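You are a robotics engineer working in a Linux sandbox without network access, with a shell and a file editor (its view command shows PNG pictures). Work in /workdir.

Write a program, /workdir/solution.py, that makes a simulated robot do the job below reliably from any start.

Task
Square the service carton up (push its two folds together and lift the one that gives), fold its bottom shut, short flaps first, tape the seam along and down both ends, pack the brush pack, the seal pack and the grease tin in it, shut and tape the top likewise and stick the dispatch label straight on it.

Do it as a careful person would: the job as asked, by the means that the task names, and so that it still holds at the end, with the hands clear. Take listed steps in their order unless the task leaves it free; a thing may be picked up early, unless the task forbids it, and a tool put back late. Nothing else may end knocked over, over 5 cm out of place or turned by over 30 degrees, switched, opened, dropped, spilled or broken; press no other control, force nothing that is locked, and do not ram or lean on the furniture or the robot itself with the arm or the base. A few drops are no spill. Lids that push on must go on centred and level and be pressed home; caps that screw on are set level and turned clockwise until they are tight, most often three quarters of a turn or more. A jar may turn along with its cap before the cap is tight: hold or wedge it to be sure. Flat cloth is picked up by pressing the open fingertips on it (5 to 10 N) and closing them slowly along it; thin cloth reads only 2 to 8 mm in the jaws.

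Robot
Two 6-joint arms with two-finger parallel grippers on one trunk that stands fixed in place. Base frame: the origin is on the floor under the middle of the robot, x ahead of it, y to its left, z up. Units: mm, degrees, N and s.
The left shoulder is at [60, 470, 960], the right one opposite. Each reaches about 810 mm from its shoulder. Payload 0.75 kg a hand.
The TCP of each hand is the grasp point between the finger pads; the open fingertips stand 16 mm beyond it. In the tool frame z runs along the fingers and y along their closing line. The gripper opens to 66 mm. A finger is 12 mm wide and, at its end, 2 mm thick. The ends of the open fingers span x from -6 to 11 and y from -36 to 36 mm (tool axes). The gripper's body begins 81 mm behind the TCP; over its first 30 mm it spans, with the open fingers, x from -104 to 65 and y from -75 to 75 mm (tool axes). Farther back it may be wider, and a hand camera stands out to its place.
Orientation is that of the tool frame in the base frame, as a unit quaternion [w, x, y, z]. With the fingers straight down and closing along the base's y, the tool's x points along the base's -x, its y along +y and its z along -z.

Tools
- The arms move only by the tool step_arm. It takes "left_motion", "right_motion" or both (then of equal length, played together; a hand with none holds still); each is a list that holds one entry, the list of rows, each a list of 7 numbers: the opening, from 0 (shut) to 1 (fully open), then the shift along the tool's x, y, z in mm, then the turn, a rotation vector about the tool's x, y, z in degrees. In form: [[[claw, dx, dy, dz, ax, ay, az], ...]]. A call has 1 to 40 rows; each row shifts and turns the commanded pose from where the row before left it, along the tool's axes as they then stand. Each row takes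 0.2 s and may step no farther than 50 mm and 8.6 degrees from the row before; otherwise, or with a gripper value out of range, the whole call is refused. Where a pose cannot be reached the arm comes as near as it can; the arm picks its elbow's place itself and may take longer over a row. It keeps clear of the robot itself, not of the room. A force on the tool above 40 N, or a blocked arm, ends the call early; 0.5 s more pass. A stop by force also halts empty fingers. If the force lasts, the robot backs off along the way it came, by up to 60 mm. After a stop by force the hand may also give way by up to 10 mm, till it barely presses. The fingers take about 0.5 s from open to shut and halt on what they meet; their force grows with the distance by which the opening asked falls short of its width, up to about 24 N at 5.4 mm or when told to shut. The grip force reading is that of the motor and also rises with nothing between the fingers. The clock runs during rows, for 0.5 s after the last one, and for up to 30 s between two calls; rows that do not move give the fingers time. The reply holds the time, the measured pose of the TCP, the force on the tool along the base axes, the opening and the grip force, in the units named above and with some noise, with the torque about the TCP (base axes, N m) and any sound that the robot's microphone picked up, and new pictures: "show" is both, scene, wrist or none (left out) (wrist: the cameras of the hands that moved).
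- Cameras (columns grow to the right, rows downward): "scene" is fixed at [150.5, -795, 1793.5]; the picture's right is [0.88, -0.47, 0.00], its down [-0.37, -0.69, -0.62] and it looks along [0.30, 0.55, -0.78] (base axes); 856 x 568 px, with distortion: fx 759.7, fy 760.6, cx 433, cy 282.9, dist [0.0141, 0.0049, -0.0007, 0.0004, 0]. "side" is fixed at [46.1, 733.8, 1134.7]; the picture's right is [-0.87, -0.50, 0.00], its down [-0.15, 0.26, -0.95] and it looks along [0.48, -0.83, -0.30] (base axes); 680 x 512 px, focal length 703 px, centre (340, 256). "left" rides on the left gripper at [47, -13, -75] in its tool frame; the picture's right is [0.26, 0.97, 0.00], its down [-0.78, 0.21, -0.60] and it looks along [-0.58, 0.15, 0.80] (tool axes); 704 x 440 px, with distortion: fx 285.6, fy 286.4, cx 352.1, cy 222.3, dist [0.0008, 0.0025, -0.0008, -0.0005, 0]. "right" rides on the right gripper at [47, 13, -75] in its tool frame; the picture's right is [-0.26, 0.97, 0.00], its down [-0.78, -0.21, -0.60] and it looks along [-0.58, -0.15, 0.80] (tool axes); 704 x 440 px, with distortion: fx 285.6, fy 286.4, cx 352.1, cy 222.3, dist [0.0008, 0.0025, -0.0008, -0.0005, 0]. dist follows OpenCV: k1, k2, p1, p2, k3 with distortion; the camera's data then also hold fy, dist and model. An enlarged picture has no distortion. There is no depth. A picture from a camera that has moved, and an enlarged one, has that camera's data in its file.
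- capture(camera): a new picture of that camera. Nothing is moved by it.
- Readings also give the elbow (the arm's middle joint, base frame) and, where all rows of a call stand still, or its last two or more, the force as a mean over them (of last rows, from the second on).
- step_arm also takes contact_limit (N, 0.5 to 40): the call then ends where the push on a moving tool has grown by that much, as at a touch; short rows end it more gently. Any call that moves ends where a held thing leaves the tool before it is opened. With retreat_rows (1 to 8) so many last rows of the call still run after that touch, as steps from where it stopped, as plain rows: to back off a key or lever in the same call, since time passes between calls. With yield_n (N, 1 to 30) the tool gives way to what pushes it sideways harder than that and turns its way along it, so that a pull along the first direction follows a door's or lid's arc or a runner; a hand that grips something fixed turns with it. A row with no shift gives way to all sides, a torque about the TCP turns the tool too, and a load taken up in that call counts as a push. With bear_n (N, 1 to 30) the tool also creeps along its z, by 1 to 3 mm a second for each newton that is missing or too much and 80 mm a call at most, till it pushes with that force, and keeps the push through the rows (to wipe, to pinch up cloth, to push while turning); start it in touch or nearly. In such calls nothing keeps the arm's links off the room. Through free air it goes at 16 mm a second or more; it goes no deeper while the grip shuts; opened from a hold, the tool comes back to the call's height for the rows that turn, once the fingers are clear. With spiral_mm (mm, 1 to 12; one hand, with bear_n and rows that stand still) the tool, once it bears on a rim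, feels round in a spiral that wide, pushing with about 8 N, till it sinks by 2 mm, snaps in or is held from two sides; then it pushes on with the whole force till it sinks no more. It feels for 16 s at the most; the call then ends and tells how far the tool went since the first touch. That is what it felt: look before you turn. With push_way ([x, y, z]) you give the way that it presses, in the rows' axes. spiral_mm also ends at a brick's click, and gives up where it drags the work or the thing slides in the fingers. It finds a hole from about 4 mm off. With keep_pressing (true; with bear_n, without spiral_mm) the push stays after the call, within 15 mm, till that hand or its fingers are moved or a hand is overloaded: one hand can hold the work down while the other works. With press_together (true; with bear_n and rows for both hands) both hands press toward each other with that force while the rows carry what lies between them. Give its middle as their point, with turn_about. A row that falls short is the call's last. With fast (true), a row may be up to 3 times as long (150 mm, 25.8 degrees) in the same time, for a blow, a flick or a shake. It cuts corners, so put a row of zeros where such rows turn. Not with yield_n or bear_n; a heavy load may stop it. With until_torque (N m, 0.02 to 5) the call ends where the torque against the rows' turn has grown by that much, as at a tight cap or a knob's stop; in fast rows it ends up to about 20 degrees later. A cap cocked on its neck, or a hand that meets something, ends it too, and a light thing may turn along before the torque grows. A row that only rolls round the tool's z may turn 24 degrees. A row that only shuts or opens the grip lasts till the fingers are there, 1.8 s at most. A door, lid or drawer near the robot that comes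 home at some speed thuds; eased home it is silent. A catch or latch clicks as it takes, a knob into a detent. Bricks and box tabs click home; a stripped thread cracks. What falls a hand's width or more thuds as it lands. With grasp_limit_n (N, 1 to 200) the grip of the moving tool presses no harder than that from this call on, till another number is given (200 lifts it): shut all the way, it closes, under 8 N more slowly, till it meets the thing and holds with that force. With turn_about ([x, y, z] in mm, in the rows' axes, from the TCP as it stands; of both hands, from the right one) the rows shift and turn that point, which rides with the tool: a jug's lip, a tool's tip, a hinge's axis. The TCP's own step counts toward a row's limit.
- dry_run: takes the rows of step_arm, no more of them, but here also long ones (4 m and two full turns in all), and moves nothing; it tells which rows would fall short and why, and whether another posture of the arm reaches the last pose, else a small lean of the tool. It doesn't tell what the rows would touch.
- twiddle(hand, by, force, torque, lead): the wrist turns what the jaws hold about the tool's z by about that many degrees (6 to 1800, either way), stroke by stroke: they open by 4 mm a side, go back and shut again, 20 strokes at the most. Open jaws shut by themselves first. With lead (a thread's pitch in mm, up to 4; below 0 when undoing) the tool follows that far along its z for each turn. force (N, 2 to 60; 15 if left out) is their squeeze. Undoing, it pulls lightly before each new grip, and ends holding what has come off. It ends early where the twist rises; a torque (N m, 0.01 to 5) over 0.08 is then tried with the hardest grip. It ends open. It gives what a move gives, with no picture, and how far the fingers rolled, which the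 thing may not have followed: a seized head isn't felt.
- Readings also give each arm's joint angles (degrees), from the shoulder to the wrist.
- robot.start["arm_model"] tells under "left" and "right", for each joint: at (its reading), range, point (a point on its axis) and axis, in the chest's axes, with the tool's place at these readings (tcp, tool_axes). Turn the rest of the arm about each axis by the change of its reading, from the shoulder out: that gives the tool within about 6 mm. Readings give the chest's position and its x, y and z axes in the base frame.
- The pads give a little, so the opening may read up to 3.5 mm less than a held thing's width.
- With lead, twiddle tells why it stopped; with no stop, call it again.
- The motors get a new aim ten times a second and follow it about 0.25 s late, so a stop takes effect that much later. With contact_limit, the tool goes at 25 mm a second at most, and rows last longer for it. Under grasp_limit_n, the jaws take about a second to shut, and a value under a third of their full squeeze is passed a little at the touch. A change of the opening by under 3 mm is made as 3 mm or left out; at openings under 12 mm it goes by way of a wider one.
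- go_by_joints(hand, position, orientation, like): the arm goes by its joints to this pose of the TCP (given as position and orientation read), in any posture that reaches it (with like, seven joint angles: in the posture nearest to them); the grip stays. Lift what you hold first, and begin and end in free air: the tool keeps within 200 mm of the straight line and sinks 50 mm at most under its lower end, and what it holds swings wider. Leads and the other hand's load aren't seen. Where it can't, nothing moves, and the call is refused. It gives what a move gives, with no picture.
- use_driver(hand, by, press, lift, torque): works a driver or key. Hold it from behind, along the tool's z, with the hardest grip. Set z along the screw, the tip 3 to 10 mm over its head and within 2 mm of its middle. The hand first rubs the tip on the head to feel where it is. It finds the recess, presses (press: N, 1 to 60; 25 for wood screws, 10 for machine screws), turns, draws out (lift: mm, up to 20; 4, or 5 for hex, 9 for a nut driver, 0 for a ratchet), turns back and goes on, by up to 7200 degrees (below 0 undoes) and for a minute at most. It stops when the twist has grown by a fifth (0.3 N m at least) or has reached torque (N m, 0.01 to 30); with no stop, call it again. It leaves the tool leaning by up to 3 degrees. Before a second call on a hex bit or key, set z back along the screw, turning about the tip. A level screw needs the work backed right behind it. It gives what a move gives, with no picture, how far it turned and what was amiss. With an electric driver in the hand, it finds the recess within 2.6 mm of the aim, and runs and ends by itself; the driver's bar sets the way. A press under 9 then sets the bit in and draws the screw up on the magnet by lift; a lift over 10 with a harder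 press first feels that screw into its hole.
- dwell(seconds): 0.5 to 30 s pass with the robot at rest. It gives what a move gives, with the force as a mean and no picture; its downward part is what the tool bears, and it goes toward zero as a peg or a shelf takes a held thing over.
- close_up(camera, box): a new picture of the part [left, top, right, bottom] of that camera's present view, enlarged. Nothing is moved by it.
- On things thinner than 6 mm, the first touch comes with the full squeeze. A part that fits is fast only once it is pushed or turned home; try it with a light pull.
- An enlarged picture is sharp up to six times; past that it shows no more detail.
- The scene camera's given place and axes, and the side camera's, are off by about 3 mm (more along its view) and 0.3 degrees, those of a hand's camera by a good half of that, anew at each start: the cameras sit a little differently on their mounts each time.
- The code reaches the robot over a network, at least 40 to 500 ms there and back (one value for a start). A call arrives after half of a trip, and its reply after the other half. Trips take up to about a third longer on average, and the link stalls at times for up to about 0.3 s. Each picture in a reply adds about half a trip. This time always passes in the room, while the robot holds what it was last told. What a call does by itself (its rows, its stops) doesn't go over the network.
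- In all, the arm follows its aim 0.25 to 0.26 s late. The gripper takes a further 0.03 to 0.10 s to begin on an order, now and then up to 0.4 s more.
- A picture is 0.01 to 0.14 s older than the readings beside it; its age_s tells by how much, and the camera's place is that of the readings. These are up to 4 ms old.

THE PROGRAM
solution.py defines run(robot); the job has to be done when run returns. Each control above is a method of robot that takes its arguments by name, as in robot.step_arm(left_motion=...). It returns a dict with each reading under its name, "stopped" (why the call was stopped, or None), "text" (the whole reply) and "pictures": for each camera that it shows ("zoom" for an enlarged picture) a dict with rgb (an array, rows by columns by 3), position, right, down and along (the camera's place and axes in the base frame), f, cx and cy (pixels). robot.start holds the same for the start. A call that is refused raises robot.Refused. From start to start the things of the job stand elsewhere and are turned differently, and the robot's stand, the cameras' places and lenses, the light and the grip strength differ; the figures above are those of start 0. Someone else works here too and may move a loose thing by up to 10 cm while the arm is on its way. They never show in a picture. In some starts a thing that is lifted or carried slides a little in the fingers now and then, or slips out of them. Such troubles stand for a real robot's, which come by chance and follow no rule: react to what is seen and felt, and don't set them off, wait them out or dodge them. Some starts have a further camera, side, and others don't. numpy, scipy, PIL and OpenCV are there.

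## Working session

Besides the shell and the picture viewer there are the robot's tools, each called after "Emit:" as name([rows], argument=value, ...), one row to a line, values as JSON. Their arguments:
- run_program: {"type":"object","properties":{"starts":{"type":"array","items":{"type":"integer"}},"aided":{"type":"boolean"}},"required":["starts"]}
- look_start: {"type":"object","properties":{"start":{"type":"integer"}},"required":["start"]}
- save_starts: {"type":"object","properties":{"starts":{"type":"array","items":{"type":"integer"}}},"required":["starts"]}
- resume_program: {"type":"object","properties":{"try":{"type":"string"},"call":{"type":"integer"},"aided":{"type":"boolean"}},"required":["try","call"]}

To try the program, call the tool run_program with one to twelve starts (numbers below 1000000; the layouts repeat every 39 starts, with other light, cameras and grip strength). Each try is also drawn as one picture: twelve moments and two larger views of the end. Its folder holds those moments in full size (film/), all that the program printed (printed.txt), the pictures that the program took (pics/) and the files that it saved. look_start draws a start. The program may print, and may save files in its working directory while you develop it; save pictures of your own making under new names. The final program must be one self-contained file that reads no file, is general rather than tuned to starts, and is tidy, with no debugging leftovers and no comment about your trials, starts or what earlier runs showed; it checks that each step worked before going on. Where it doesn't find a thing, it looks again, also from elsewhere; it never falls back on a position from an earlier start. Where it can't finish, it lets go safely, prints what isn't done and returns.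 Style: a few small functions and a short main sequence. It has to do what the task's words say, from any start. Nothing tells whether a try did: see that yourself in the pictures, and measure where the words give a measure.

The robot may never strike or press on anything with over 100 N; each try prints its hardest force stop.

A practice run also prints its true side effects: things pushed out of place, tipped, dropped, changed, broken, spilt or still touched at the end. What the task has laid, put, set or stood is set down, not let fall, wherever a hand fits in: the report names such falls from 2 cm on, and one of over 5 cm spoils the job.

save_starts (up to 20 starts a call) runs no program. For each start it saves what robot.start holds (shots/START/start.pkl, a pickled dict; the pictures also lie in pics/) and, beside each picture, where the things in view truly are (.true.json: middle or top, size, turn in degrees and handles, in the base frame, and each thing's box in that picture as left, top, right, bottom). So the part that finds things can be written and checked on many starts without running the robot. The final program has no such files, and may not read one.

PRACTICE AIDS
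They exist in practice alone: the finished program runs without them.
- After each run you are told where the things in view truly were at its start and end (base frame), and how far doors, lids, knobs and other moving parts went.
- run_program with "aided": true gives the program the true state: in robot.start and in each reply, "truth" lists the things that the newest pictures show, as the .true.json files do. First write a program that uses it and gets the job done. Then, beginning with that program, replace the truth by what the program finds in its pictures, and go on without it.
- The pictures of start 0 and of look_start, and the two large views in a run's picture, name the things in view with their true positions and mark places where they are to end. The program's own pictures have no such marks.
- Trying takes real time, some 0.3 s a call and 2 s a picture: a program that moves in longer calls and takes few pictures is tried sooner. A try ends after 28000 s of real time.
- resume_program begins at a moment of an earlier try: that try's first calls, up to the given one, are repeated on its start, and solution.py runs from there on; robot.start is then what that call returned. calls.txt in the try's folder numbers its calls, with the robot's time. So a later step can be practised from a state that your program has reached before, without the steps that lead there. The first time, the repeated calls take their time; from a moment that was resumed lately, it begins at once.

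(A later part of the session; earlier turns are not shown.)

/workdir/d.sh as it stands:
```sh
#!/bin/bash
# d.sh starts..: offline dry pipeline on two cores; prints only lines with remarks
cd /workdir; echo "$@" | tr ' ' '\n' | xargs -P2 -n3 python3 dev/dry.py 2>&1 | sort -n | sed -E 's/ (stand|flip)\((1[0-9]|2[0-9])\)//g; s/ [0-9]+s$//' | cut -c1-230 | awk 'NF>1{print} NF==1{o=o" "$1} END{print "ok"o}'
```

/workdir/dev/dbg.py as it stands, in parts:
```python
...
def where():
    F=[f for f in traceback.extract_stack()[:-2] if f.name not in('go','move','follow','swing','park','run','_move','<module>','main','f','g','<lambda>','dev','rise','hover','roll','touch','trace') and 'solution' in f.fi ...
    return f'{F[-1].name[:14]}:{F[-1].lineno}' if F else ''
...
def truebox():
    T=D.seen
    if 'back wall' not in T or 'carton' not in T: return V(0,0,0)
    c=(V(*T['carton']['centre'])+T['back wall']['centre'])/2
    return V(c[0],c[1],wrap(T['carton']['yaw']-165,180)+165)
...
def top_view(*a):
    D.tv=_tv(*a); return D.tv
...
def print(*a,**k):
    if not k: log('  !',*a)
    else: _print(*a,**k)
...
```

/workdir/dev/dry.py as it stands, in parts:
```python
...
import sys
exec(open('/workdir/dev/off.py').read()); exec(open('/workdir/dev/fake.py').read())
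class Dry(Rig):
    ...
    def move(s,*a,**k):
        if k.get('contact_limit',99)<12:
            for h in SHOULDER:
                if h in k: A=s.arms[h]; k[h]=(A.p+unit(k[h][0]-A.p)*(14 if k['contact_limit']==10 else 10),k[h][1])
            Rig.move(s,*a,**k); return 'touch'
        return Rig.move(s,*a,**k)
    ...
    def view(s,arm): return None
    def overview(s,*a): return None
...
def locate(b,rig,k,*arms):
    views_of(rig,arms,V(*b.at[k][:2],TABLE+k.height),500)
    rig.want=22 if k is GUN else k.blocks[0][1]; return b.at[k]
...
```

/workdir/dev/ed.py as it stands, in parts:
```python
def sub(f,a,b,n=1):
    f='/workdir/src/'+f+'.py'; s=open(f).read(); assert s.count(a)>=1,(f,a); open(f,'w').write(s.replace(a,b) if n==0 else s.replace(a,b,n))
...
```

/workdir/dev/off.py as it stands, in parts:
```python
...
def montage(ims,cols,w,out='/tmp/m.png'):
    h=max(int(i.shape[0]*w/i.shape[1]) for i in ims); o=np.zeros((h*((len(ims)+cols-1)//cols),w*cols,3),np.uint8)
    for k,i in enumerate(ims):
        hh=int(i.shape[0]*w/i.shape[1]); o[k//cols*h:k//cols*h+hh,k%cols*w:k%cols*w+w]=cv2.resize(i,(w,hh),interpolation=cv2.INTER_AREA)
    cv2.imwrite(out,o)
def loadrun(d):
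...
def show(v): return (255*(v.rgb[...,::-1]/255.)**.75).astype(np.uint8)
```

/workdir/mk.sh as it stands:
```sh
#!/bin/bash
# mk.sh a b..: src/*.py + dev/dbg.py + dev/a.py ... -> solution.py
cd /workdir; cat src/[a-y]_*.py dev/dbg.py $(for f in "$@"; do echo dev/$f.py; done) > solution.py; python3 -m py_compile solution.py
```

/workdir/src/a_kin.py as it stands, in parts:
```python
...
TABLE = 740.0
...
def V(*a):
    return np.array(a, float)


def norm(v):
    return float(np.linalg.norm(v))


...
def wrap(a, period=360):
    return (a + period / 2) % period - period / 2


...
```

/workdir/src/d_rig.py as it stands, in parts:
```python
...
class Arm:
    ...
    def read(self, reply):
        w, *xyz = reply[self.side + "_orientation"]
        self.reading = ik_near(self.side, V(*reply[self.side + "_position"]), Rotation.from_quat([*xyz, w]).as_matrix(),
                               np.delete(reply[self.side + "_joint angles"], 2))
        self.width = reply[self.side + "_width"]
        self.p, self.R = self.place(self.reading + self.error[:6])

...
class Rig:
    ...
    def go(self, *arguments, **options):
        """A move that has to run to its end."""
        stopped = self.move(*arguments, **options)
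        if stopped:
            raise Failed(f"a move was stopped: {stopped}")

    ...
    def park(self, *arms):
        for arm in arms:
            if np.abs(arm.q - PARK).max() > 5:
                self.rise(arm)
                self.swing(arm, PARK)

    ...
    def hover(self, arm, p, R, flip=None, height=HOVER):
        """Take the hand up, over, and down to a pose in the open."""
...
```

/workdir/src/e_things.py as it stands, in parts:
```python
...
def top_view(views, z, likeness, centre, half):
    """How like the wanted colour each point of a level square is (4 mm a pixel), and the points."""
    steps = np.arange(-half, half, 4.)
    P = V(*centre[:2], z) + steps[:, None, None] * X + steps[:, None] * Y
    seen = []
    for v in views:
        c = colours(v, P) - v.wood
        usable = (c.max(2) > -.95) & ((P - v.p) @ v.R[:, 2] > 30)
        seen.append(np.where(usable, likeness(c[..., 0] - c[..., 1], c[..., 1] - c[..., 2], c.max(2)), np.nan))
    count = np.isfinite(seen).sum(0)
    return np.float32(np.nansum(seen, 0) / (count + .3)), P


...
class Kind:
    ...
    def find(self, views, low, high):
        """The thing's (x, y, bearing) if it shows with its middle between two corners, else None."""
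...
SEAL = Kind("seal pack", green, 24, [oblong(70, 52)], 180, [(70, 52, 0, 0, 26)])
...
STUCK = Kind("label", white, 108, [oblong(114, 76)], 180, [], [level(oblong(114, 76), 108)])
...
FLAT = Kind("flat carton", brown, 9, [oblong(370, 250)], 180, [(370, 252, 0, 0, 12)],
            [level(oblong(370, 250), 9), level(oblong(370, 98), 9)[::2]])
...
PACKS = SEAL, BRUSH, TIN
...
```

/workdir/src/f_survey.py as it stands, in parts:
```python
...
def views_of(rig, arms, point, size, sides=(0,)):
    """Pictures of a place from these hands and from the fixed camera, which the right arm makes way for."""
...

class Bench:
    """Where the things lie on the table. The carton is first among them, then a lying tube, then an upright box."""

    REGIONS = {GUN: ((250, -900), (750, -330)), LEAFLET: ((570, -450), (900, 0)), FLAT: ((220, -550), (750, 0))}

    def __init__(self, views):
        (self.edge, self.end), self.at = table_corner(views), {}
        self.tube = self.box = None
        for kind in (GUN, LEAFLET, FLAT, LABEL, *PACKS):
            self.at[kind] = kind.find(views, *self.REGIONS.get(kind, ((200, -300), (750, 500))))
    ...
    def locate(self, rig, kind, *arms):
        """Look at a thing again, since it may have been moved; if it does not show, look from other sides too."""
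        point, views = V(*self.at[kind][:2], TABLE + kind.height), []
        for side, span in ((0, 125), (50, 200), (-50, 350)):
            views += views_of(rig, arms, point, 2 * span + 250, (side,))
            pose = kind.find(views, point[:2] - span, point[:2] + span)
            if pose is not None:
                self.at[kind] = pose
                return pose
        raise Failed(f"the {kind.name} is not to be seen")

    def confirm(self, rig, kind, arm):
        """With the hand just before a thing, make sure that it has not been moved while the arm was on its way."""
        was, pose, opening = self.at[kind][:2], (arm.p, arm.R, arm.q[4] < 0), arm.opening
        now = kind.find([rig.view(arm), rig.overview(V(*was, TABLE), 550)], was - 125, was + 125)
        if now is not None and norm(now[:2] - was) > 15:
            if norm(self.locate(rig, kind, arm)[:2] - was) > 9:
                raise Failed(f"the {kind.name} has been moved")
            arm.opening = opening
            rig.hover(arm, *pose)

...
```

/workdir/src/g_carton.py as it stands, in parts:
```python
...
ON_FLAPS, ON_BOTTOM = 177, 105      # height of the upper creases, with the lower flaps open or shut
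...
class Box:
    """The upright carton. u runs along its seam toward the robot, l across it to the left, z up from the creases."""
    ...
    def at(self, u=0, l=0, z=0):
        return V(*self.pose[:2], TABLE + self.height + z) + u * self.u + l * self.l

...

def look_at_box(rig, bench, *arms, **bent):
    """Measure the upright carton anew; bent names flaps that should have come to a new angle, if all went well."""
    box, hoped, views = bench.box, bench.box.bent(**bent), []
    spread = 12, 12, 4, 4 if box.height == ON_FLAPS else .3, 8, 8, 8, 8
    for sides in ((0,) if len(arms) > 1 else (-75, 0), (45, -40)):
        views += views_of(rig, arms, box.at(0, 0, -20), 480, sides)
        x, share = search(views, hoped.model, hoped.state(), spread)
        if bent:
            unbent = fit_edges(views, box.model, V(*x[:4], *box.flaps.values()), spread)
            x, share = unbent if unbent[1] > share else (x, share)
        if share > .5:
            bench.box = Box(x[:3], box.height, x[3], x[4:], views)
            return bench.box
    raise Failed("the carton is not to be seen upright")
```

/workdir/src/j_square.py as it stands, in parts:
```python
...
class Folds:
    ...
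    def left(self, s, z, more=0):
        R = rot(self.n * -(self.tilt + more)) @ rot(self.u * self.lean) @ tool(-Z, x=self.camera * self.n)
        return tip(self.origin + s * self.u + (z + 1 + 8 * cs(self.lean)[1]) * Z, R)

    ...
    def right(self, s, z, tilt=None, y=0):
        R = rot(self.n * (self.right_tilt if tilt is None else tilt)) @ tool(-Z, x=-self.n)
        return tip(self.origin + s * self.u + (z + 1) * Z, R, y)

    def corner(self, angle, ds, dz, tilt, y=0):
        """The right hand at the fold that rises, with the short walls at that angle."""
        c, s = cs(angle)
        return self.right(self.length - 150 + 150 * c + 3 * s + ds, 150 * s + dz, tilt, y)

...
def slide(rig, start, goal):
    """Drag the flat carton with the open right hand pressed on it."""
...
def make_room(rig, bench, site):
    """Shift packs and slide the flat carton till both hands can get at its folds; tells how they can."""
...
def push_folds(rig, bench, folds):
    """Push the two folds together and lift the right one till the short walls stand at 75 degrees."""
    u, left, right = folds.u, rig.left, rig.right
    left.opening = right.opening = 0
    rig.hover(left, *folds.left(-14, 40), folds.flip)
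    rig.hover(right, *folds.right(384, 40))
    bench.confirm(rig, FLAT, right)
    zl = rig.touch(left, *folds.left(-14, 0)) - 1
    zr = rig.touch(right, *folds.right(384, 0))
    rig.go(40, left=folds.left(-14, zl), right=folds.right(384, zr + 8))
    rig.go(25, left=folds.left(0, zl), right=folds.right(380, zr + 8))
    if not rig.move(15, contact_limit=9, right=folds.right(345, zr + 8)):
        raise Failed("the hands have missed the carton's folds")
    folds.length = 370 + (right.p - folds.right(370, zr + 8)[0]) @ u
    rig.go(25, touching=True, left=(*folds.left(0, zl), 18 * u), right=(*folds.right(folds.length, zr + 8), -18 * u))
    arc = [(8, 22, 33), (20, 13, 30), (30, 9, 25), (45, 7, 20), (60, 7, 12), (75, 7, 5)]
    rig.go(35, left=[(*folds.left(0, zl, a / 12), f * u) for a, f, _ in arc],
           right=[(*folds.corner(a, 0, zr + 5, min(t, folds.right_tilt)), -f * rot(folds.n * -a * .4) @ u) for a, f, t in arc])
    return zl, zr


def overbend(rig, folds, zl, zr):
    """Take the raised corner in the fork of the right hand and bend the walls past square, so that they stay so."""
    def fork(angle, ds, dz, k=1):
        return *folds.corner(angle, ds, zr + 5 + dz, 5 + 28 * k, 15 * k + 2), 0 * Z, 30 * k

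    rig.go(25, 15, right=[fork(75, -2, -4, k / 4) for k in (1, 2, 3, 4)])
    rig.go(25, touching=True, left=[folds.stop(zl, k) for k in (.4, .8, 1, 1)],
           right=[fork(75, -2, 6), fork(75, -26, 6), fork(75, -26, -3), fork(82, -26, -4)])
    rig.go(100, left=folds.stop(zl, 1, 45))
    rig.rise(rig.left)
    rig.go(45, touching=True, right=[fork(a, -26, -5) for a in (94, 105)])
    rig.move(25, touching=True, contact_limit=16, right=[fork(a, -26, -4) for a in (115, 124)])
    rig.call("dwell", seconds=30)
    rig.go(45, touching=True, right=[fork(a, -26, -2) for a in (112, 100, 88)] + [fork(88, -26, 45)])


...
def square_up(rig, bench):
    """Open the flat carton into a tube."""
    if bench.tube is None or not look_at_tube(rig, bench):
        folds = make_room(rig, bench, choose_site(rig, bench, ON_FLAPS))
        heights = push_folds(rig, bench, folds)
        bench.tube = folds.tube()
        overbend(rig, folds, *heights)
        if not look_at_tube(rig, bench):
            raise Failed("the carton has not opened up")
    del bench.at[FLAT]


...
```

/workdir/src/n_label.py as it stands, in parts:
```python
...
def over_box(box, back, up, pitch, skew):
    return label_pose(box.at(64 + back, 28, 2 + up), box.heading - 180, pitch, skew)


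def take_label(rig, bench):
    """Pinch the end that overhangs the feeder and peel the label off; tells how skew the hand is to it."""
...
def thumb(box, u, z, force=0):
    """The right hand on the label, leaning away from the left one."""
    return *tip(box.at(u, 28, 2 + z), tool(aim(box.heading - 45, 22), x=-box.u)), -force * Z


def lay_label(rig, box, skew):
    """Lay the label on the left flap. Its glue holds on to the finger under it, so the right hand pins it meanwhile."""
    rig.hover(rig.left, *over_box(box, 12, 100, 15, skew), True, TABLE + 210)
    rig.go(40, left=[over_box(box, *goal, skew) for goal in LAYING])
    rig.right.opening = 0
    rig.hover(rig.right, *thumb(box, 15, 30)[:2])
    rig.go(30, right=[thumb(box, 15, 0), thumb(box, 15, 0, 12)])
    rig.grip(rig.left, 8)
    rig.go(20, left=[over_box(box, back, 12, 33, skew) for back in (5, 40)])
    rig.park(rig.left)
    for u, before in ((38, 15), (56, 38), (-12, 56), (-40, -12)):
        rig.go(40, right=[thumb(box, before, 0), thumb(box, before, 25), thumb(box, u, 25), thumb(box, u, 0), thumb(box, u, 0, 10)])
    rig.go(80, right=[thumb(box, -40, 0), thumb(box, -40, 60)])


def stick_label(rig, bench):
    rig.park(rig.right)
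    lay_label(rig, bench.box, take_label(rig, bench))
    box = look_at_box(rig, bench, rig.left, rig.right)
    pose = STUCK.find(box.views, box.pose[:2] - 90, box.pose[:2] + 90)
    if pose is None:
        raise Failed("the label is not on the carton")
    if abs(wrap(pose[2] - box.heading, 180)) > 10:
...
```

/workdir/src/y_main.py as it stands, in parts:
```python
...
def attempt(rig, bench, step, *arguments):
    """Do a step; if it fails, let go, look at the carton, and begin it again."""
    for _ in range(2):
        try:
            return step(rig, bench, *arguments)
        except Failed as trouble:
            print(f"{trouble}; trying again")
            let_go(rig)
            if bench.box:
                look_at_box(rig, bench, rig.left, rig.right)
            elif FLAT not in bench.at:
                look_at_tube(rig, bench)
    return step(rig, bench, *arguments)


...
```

```bash
cd /workdir && cat dev/ed.py && cat > /tmp/e.py <<'E'
exec(open('/workdir/dev/ed.py').read())
sub('j_square','''    def fork(angle, ds, dz, k=1):
        return *folds.corner(angle, ds, zr + 5 + dz, 5 + 28 * k, 15 * k + 2), 0 * Z, 30 * k
''','''    def fork(angle, ds, dz, force=0, k=1):
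        return *folds.corner(angle, ds, zr + 5 + dz, 5 + 28 * k, 15 * k + 2), -force * Z, 30 * k
''')
sub('j_square','fork(75, -2, -4, k / 4)','fork(75, -2, -4, 0, k / 4)')
sub('j_square','fork(82, -26, -4)])','fork(83, -26, -4, 9)])')
sub('j_square','right=[fork(a, -26, -5) for a in (94, 105)])','right=[fork(94, -26, -5, 7), fork(105, -26, -5)])')
sub('j_square','folds.left(-14, 0)) - 1\n','folds.left(-14, 0)) - .5\n')
sub('j_square','''left=folds.left(-14, zl), right''','''left=folds.left(-14, zl + 2), right''')
sub('j_square','''left=folds.left(0, zl), right=folds.right(380''','''left=folds.left(0, zl + 2), right=folds.right(380''')
sub('j_square','''        folds = make_room(rig''','''        if bench.tube is not None:      # it has sprung half shut: press it flat again
            flat = bench.locate(rig, FLAT, rig.left, rig.right)
            slide(rig, flat, flat)
        folds = make_room(rig''')
sub('e_things','''        usable = (c.max(2) > -.95) & ((P - v.p) @ v.R[:, 2] > 30)
        seen.append(np.where(usable, likeness(c[..., 0] - c[..., 1], c[..., 1] - c[..., 2], c.max(2)), np.nan))
''','''        like = likeness(c[..., 0] - c[..., 1], c[..., 1] - c[..., 2], c.max(2))
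        lit = c.max(2) > np.where((like > .9) & (likeness is green), -1.8, -.95)        # what is darker is the robot
        seen.append(np.where(lit & ((P - v.p) @ v.R[:, 2] > 30), like, np.nan))
''')
sub('f_survey','''            views += views_of(rig, arms, point, 2 * span + 250, (side,))
''','''            helpers = [arm for arm in rig.arms.values() if arm not in arms and side and kind in PACKS]
            views += views_of(rig, (*arms, *helpers), point, 2 * span + 250, (side,))
            rig.park(*helpers)
''')
sub('f_survey','if now is not None and norm(now[:2] - was) > 15:','if now is None or norm(now[:2] - was) > 15:')
sub('y_main','for _ in range(2):','for _ in range(3):')
sub('n_label','''    rig.go(20, left=[over_box(box, back, 12, 33, skew) for back in (5, 40)])
    rig.park(rig.left)
    for u, before in ((38, 15), (56, 38), (-12, 56), (-40, -12)):
        rig.go(40, right=[thumb(box, before, 0), thumb(box, before, 25), thumb(box, u, 25), thumb(box, u, 0), thumb(box, u, 0, 10)])
    rig.go(80, right=[thumb(box, -40, 0), thumb(box, -40, 60)])


def stick_label(rig, bench):
    rig.park(rig.right)
    lay_label(rig, bench.box, take_label(rig, bench))
    box = look_at_box(rig, bench, rig.left, rig.right)
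    pose = STUCK.find(box.views, box.pose[:2] - 90, box.pose[:2] + 90)
    if pose is None:
''','''    rig.move(20, left=[over_box(box, back, up, 33, skew) for back, up in ((5, 12), (20, 14), (40, 26))])
    rig.park(rig.left)
    rig.go(40, right=[thumb(box, 15, 0), thumb(box, 15, 30)])


def press_label(rig, box):
    for u in (38, 56, -12, -40):
        rig.go(40, right=[thumb(box, u, 25), thumb(box, u, 0), thumb(box, u, 0, 10)])
        rig.go(40, right=[thumb(box, u, 0), thumb(box, u, 25)])


def stuck_label(box):
    return STUCK.find(box.views, box.pose[:2] - 60, box.pose[:2] + 60)


def stick_label(rig, bench):
    if stuck_label(bench.box) is None:
        rig.park(rig.right)
        lay_label(rig, bench.box, take_label(rig, bench))
    else:
        rig.park(rig.left)
        rig.right.opening = 0
        rig.hover(rig.right, *thumb(bench.box, 15, 30)[:2])
    press_label(rig, bench.box)
    box = look_at_box(rig, bench, rig.left, rig.right)
    pose = stuck_label(box)
    if pose is None:
''')
E
python3 /tmp/e.py; cat > /tmp/a.py <<'E'
exec(open('/workdir/dev/off.py').read())
for run in ('096_start6','096_start0','096_start17','096_start33','096_start2','096_start19'):
  Vs,seen,err=loadrun('runs/'+run); o=''
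  groups={}
  for i,v in enumerate(Vs):
    if v.n>330 and 'back wall' in v.seen and v.name=='scene' and 'look_at_box' in str(v.tag)+'look_at_box':
      vs=[w for w in Vs[max(0,i-2):i+2] if abs(w.n-v.n)<7]
      c=(V(*v.seen['carton']['centre'])+v.seen['back wall']['centre'])/2
      if c[2]>800 or len(vs)<3: continue
      B=Box(V(c[0],c[1],wrap(v.seen['carton']['yaw']-165,180)+165),ON_BOTTOM,views=vs)
      like,P=top_view([w for w in vs if w.name!='scene'],TABLE+24,green,B.at(),140)
      inside=(np.abs((P-B.at())@np.stack([B.u,B.l],1))<(105,70)).all(2)
      s=stuck_label(B)
      o+=f" {v.n}:{16*like[inside].sum():.0f}{'L' if s is not None else ''}"
  print(run,o)
Vs,seen,err=loadrun('runs/096_start19')
vs=[v for v in Vs if 475<v.n<500]; print([(v.n,v.name) for v in vs],SEAL.find(vs,V(293,-10)-200,V(293,-10)+200))
E
python3 /tmp/a.py
```

```text
def sub(f,a,b,n=1):
    f='/workdir/src/'+f+'.py'; s=open(f).read(); assert s.count(a)>=1,(f,a); open(f,'w').write(s.replace(a,b) if n==0 else s.replace(a,b,n))
def cut(f,a,b,new):
    """replace from a up to (not including) b; b=None: to the end"""
    f='/workdir/src/'+f+'.py'; s=open(f).read(); i=s.index(a); j=len(s) if b is None else s.index(b,i+1); open(f,'w').write(s[:i]+new+s[j:])
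096_start6  524:0 547:0 553:0 557:0 566:0 585:0 605:0 611:0 631:0 632:0 662:0 668:0 688:2491 698:2432 713:2145 721:2013 739:2418 754:2118 762:2003
096_start0  398:0 421:0 427:0 458:0 464:0 484:0 485:0 515:0 521:0 541:2615 542:1524 551:0 571:1092 577:0 597:2575 612:267 627:301 647:0 671:0 689:0 754:0 760:0 801:0L
096_start17  365:0 388:0 394:0 402:0 423:0 429:0 450:0 451:0 481:0 487:0 507:2680 508:2191 517:0 537:1233 543:0 565:2482 580:23 594:39 614:0 639:0 657:0 722:0 728:0 768:0L
096_start33  345:0 368:0 374:0 404:0 410:0 431:0 439:0 445:0 465:2524 466:1212 475:0 495:810 523:2510 538:37 552:12 572:0 597:0 625:0 645:0 650:0 705:0 711:0 751:0L
096_start2  460:0 483:0 489:0 497:0 517:0 523:0 545:0 546:0 555:0 576:0 582:0 602:0 627:0 633:0 642:0 657:0 663:0 672:0 688:0 694:0 702:0 722:0 728:0 749:2420 750:1256 759:0 779:1158 785:0 806:1980 821:0 835:0 855:0 880:0 899:0 964:0 992:0 1014:0 1079:0 1083:0 1120:0L 1127:0L 1132:0L 1151:0L 1158:0L
096_start19  341:0 364:0 370:0 379:0 399:0 405:0 425:0 426:0 458:0 464:0 478:0 493:0 499:0 517:0 532:0 538:0
[(476, 'right'), (478, 'scene'), (482, 'left'), (489, 'right'), (493, 'scene'), (496, 'right'), (499, 'scene')] None
```

```bash
cd /workdir && cat src/k_tape.py src/l_turn.py
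```

```text
# ---------------------------------------------------------------- taping

def gun_grasp(arm, pose):
    """Joint angles that take the lying tape gun by its handle, from behind."""
    G = rot(Z * pose[2])
    ways = [arm.solve(V(*pose[:2], TABLE + 29) + G @ (GRIP - 2 * X), G @ rot(Y * -tilt) @ DOWN) for tilt in (35, 31, 27, 23)]
    return max(ways, key=lambda q: min(ease(q), 3))


def take_gun(rig, bench):
    """Pick the tape gun up in a light grip, so that it sinks till its handle bears on the hand, then grip it hard."""
    right, pose = rig.right, bench.locate(rig, GUN, rig.right)
    way = right.ascent(gun_grasp(right, pose), TABLE + 100)[::-1]
    right.opening = 50
    rig.hover(right, *right.place(way[0]), way[0][4] < 0)
    bench.confirm(rig, GUN, right)
    rig.trace(right, way, 50)
    rig.grip(right, 0, 13)
    if abs(right.width - 22) > 4:
        raise Failed("the tape gun is not in the hand")
    if not bench.gun_in_use and norm((pose - bench.gun_home)[:2]) > 25:
        bench.gun_home = pose
    right.taken_at, bench.gun_in_use = gun_grasp(right, bench.gun_home), True
    rig.trace(right, way[::-1], 60)
    rig.grip(right, 0)
    rig.rise(right)


GUN_EDGES = np.concatenate([level(ring(55, 35.5, 7.5), 24), level(ring(55, 35.5, 7.5), -24), level(ring(38, 35.5, 7.5), 24),
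                            [[V(85.3, 30.7, z), V(130.6, -55.6, z)] for z in (24, -24)],
                            level(ring(12, *ROLLER[:2]), 25), [[ROLLER + V(12, 0, z) for z in (24, -24)]]])

GUN_FACES = np.concatenate([solid(oblong(76, 76), -23, 23) @ rot(Z * a) + V(35.5, 7.5, 0) for a in (0, 45)]
                           + [[sheet(V(85.3, 30.7, -23), V(45.3, -86.3, 0), 46 * Z)]])


class Pass:
    """One pass of the tape gun over the carton. The tape is heard to rip off the roll as it is laid, and to snap."""

    def __init__(self, rig, box, side):
        self.rig, self.box, self.side, self.hold, self.grip = rig, box, side, HOLD, GRIP

    def pose(self, s, z, lean, force=0, l=0):
        """Pressing on the carton makes the roller drift to the right, which is allowed for."""
        p, R = gun_pose(self.box, s, z, lean, self.hold, self.grip)
        return p + (l + self.side + force / 3) * self.box.l, R, -force * Z

    def roll(self, speed, *goals, touching=True):
        """Take the gun through these poses; tells whether tape was laid on the way."""
        before = len(self.rig.heard)
        self.rig.go(speed, 25, touching, right=[self.pose(*goal) for goal in goals])
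        return "rip" in self.rig.heard[before:]

    def sight(self):
        """Measure how the gun sits in the jaws, from above and from the left hand, whose aim is first set by the carton."""
        def carton(x):
            return [(P - view.p) @ rot(x[:3]).T + view.p + x[3] * box.l for P in box.model(box.state())]

        def seat(x):
            return rot(x[3:]) @ self.hold, self.grip - x[:3]

        def gun(x):
            hold, grip = seat(x)
            return [arm.p + (P - grip) @ hold @ arm.R.T for P in (GUN_EDGES, GUN_FACES)]

        arm, box, view = self.rig.right, self.box, without_robot(self.rig.view(self.rig.left))
        x = fit_edges([view], carton, (0, 0, 0, 0), (.7, .7, .7, 4))[0]
        view.p, view.R = view.p - x[3] * box.l, rot(-x[:3]) @ view.R
        views = [view, without_robot(self.rig.overview(box.at(-60, 0, 50), 420))]
        fits = [fit_edges(views, gun, (slid, 0, 0, 0, 0, 0), (6, 3, 3, 1.5, 3, 2.5)) for slid in (0, -14, 14)]
        x, share = max(fits, key=lambda fit: fit[1] - abs(fit[0][0]) / 700)
        if share > .65:
            self.hold, self.grip = seat(x)

    def far_end(self):
        """Dab the tape on. A steady push would only twist the gun in the jaws, which even the dab does a little."""
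        right = self.rig.right
        self.rig.swing(right, right.solve(*self.pose(-95, 50, 0, 0, -170)[:2], False), 120)
        self.roll(100, (-95, 45, 0, 0, -25), touching=False)
        self.sight()
        self.roll(80, (-100, 40, 0), (-136, 26, 0), (-143, 0, -2), touching=False)
        for depth in (36, 43, 50, 57):
            self.roll(40, (-145, -14, -2), touching=False)
            laid = self.roll(140, (depth - 123, -14, -2)) | self.roll(60, (-130, -12, -2))
            if laid:
                break
        self.roll(50, (-131, 34, -1), (-104, 42, -3), touching=False)
        return laid

    def along(self):
        """Roll along the seam; halfway, the left hand makes way."""
        rig, box = self.rig, self.box
        self.sight()
        self.roll(30, (-101, 19, -3), touching=False)
        laid = [self.roll(30, (-100, 13, -3), (-97, 13, -3, 18), (-32, 13, -3, 18))]
        rig.go(80, left=[holding(box), holding(box, z=30), aside(box, z=30), aside(box, z=12)])
        rig.go(40, left=aside(box, z=4))
        rig.go(40, left=aside(box, 18))
        laid += [self.roll(35, (32, 13, -3, 17)), self.roll(35, (97, 13, -3, 13))]
        self.roll(40, (106, 44, 0))
        return all(laid)

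    def near_end(self):
        """Roll down the near wall; if no tape takes, the roller is beside the seam's line."""
        lean, side = near_lean(self.box), self.side
        self.rig.follow(self.rig.right, gun_turn(self.rig.right, self.box, 41, self.hold, self.grip), 200)
        self.roll(60, (140, 34, lean - 8), (142, 0, lean), touching=False)
        for self.side in (side, side - 13, side + 13):
            self.roll(30, (136, -10, lean), touching=False)
            if self.roll(60, (111, -10, lean)) | self.roll(30, (109, -36, lean)):
                return True
            self.roll(60, (136, -36, lean))
        return False

    def cut(self):
        """Tip the gun till its blade meets the tape, and take it away."""
        self.roll(60, (108, -38, 58), (107, -38, 50), (105, -38, 43))
        self.roll(60, (150, -32, 44), (150, 44, 50))
        self.rig.follow(self.rig.right, gun_turn(self.rig.right, self.box, 41, self.hold, self.grip)[::-1], 200)
        self.roll(100, (100, 90, 0), touching=False)


def lay_tape(rig, box, side):
    """Roll the tape up the far end, along the seam and down the near end; tells whether it lies there in one piece."""
    rig.heard, one = "", Pass(rig, box, side)
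    whole = one.far_end() & one.along() & one.near_end() and "snap" not in rig.heard
    one.cut()
    rig.go(80, left=[aside(box), aside(box, z=50)])
    return whole


def tape_seam(rig, bench):
    """Tape the long flaps shut. The tape takes only near the seam, so a further pass runs a little to one side."""
    for side in (0, 6, -6):
        recentre(rig, bench)
        press_longs(rig, bench.box)
        take_gun(rig, bench)
        whole = lay_tape(rig, bench.box.bent(left=90, right=90), side)
        put_back(rig, rig.right)
        bench.at[GUN], bench.gun_in_use = bench.gun_home, False
        if look_at_box(rig, bench, rig.left, rig.right, left=90, right=90).taped() and whole:
            return
    raise Failed("the tape does not take all along the seam")


# ---------------------------------------------------------------- turning over and opening the top

def carry(rig, start, goal, rolls, grip):
    """Take the carton between the open hands, and set it down at the goal, rolled from one angle to the other."""
    def hands(k, *how):
        return squeezing(start + k * (goal - start), rolls[0] + k * (rolls[1] - rolls[0]), grip, *how)

    def both(speed, *poses):
        left, right = zip(*poses)
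        rig.go(speed, 30, left=list(left), right=list(right))

    for arm, pose in zip(rig.arms.values(), hands(0, 30, 25)):
        arm.opening = 66
        rig.hover(arm, *pose[:2], True)
    both(40, hands(0, 0, 15), hands(0), hands(0, 0, 0, 15))
    both(80, *[hands(k, 30, 0, 15) for k in np.linspace(0, 1, 10)])
    both(30, hands(1, 0, 0, 15))
    both(40, hands(1), hands(1, 0, 15), hands(1, 30, 25))


def best_grip(rig, bench, start, goal, rolls, grip):
    """The room that the hands have for carry if they shift their grip along the carton, and its arguments."""
    grips = [grip + off * X for off in (0, -25, 25, -50, 50)]
    rooms = [min(squeezing_room(rig, bench, *hold, g, bench.at) for hold in zip((start, goal), rolls)) for g in grips]
    swept = np.r_[patch((start + goal) / 2, 270, 160, 30), patch(goal, 230, 160)]
    return min(max(rooms), bench.gap(swept, bench.at)), (start, goal, rolls, grips[np.argmax(rooms)])


def recentre(rig, bench):
    """Carry the carton back if it has slid to where the arms have too little room."""
    box = bench.box
    score = site_score(rig, bench, box)
    if score < 3:
        site = choose_site(rig, bench, box.height)
        room, how = best_grip(rig, bench, box.pose, site, [box.roll] * 2, box.grip)
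        if room > -3 and site_score(rig, bench, Box(site, box.height)) > score + 3:
            carry(rig, *how)
            bench.box = Box(site, box.height, box.shear, box.flaps.values())
            look_at_box(rig, bench, rig.left, rig.right)


def turn_over(rig, bench):
    """Stand the carton on its bottom, in two quarter turns."""
    box = bench.box
    if box.height == ON_FLAPS:
        upright = Box(choose_site(rig, bench, ON_BOTTOM, -160), ON_BOTTOM)     # leaves room to hand packs on
        rests = [V(x, y, 175) for x in (340, 380, 420) for y in (-130, -165, -195, -215) if x > bench.edge + 60]
        plans = [(best_grip(rig, bench, box.pose, rest, (180, 180 + turn), box.grip),
                  best_grip(rig, bench, rest, upright.pose, (180 + turn, 180 + 2 * turn), upright.grip))
                 for rest in rests for turn in (90, -90)]
        for _, how in max(plans, key=lambda plan: min(room for room, _ in plan)):
            carry(rig, *how)
        bench.box = upright
        look_at_box(rig, bench, rig.left, rig.right)
```

```bash
cd /workdir && cat > /tmp/a.py <<'E'
exec(open('/workdir/dev/off.py').read())
Vs,seen,err=loadrun('runs/096_start19')
vs=[v for v in Vs if 462<v.n<522]
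for v in vs: print(v.n,v.name,SEAL.find([v],V(293,-10)-200,V(293,-10)+200))
montage([show(v) for v in vs if v.n in (463,482,489,493)],2,520)
E
python3 /tmp/a.py
```

```text
463 right [345.2 -57.4 -86.1]
464 scene None
476 right None
478 scene None
482 left [344.3 -56.5 -88. ]
489 right [345.  -55.5 -86.3]
493 scene None
496 right [343.9 -57.5 -86.4]
499 scene None
503 right [344.1 -58.1 -87.2]
507 scene None
514 right None
517 scene None
521 left [344.9 -56.9 -86.6]
```

View /tmp/m.png

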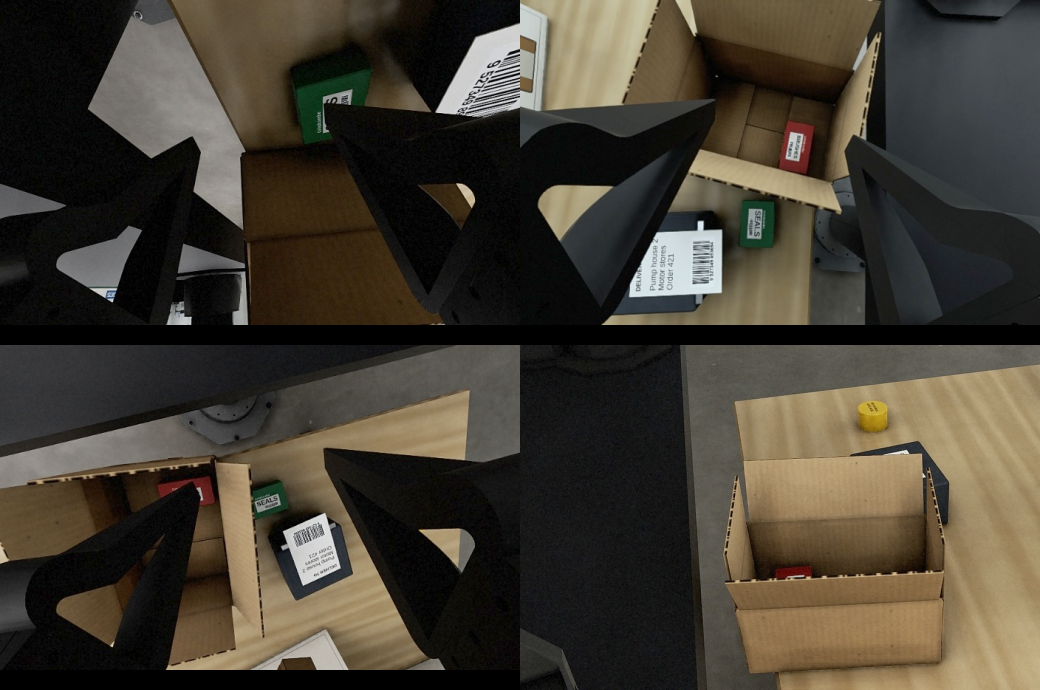

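```bash
cd /workdir && cat > /tmp/e.py <<'E'
exec(open('/workdir/dev/ed.py').read())
sub('f_survey','''class Bench:
''','''def seek(kind, views, point, span):
    """Find a thing near a point; a pack may be hidden by the carton in all views but one."""
    singles = [[v] for v in views[::-1] if v.name != "scene" and kind in PACKS]
    poses = (kind.find(some, point[:2] - span, point[:2] + span) for some in (views, *singles))
    return next((pose for pose in poses if pose is not None), None)


class Bench:
''')
sub('f_survey','pose = kind.find(views, point[:2] - span, point[:2] + span)','pose = seek(kind, views, point, span)')
sub('f_survey','now = kind.find([rig.view(arm), rig.overview(V(*was, TABLE), 550)], was - 125, was + 125)','now = seek(kind, [rig.view(arm), rig.overview(V(*was, TABLE), 550)], was, 125)')
E
python3 /tmp/e.py
echo "dict()" > cfg.txt; ./mk.sh main; ./d.sh 5 2>&1 | tail -3 | cut -c1-200
```

```text
ok 5:
```

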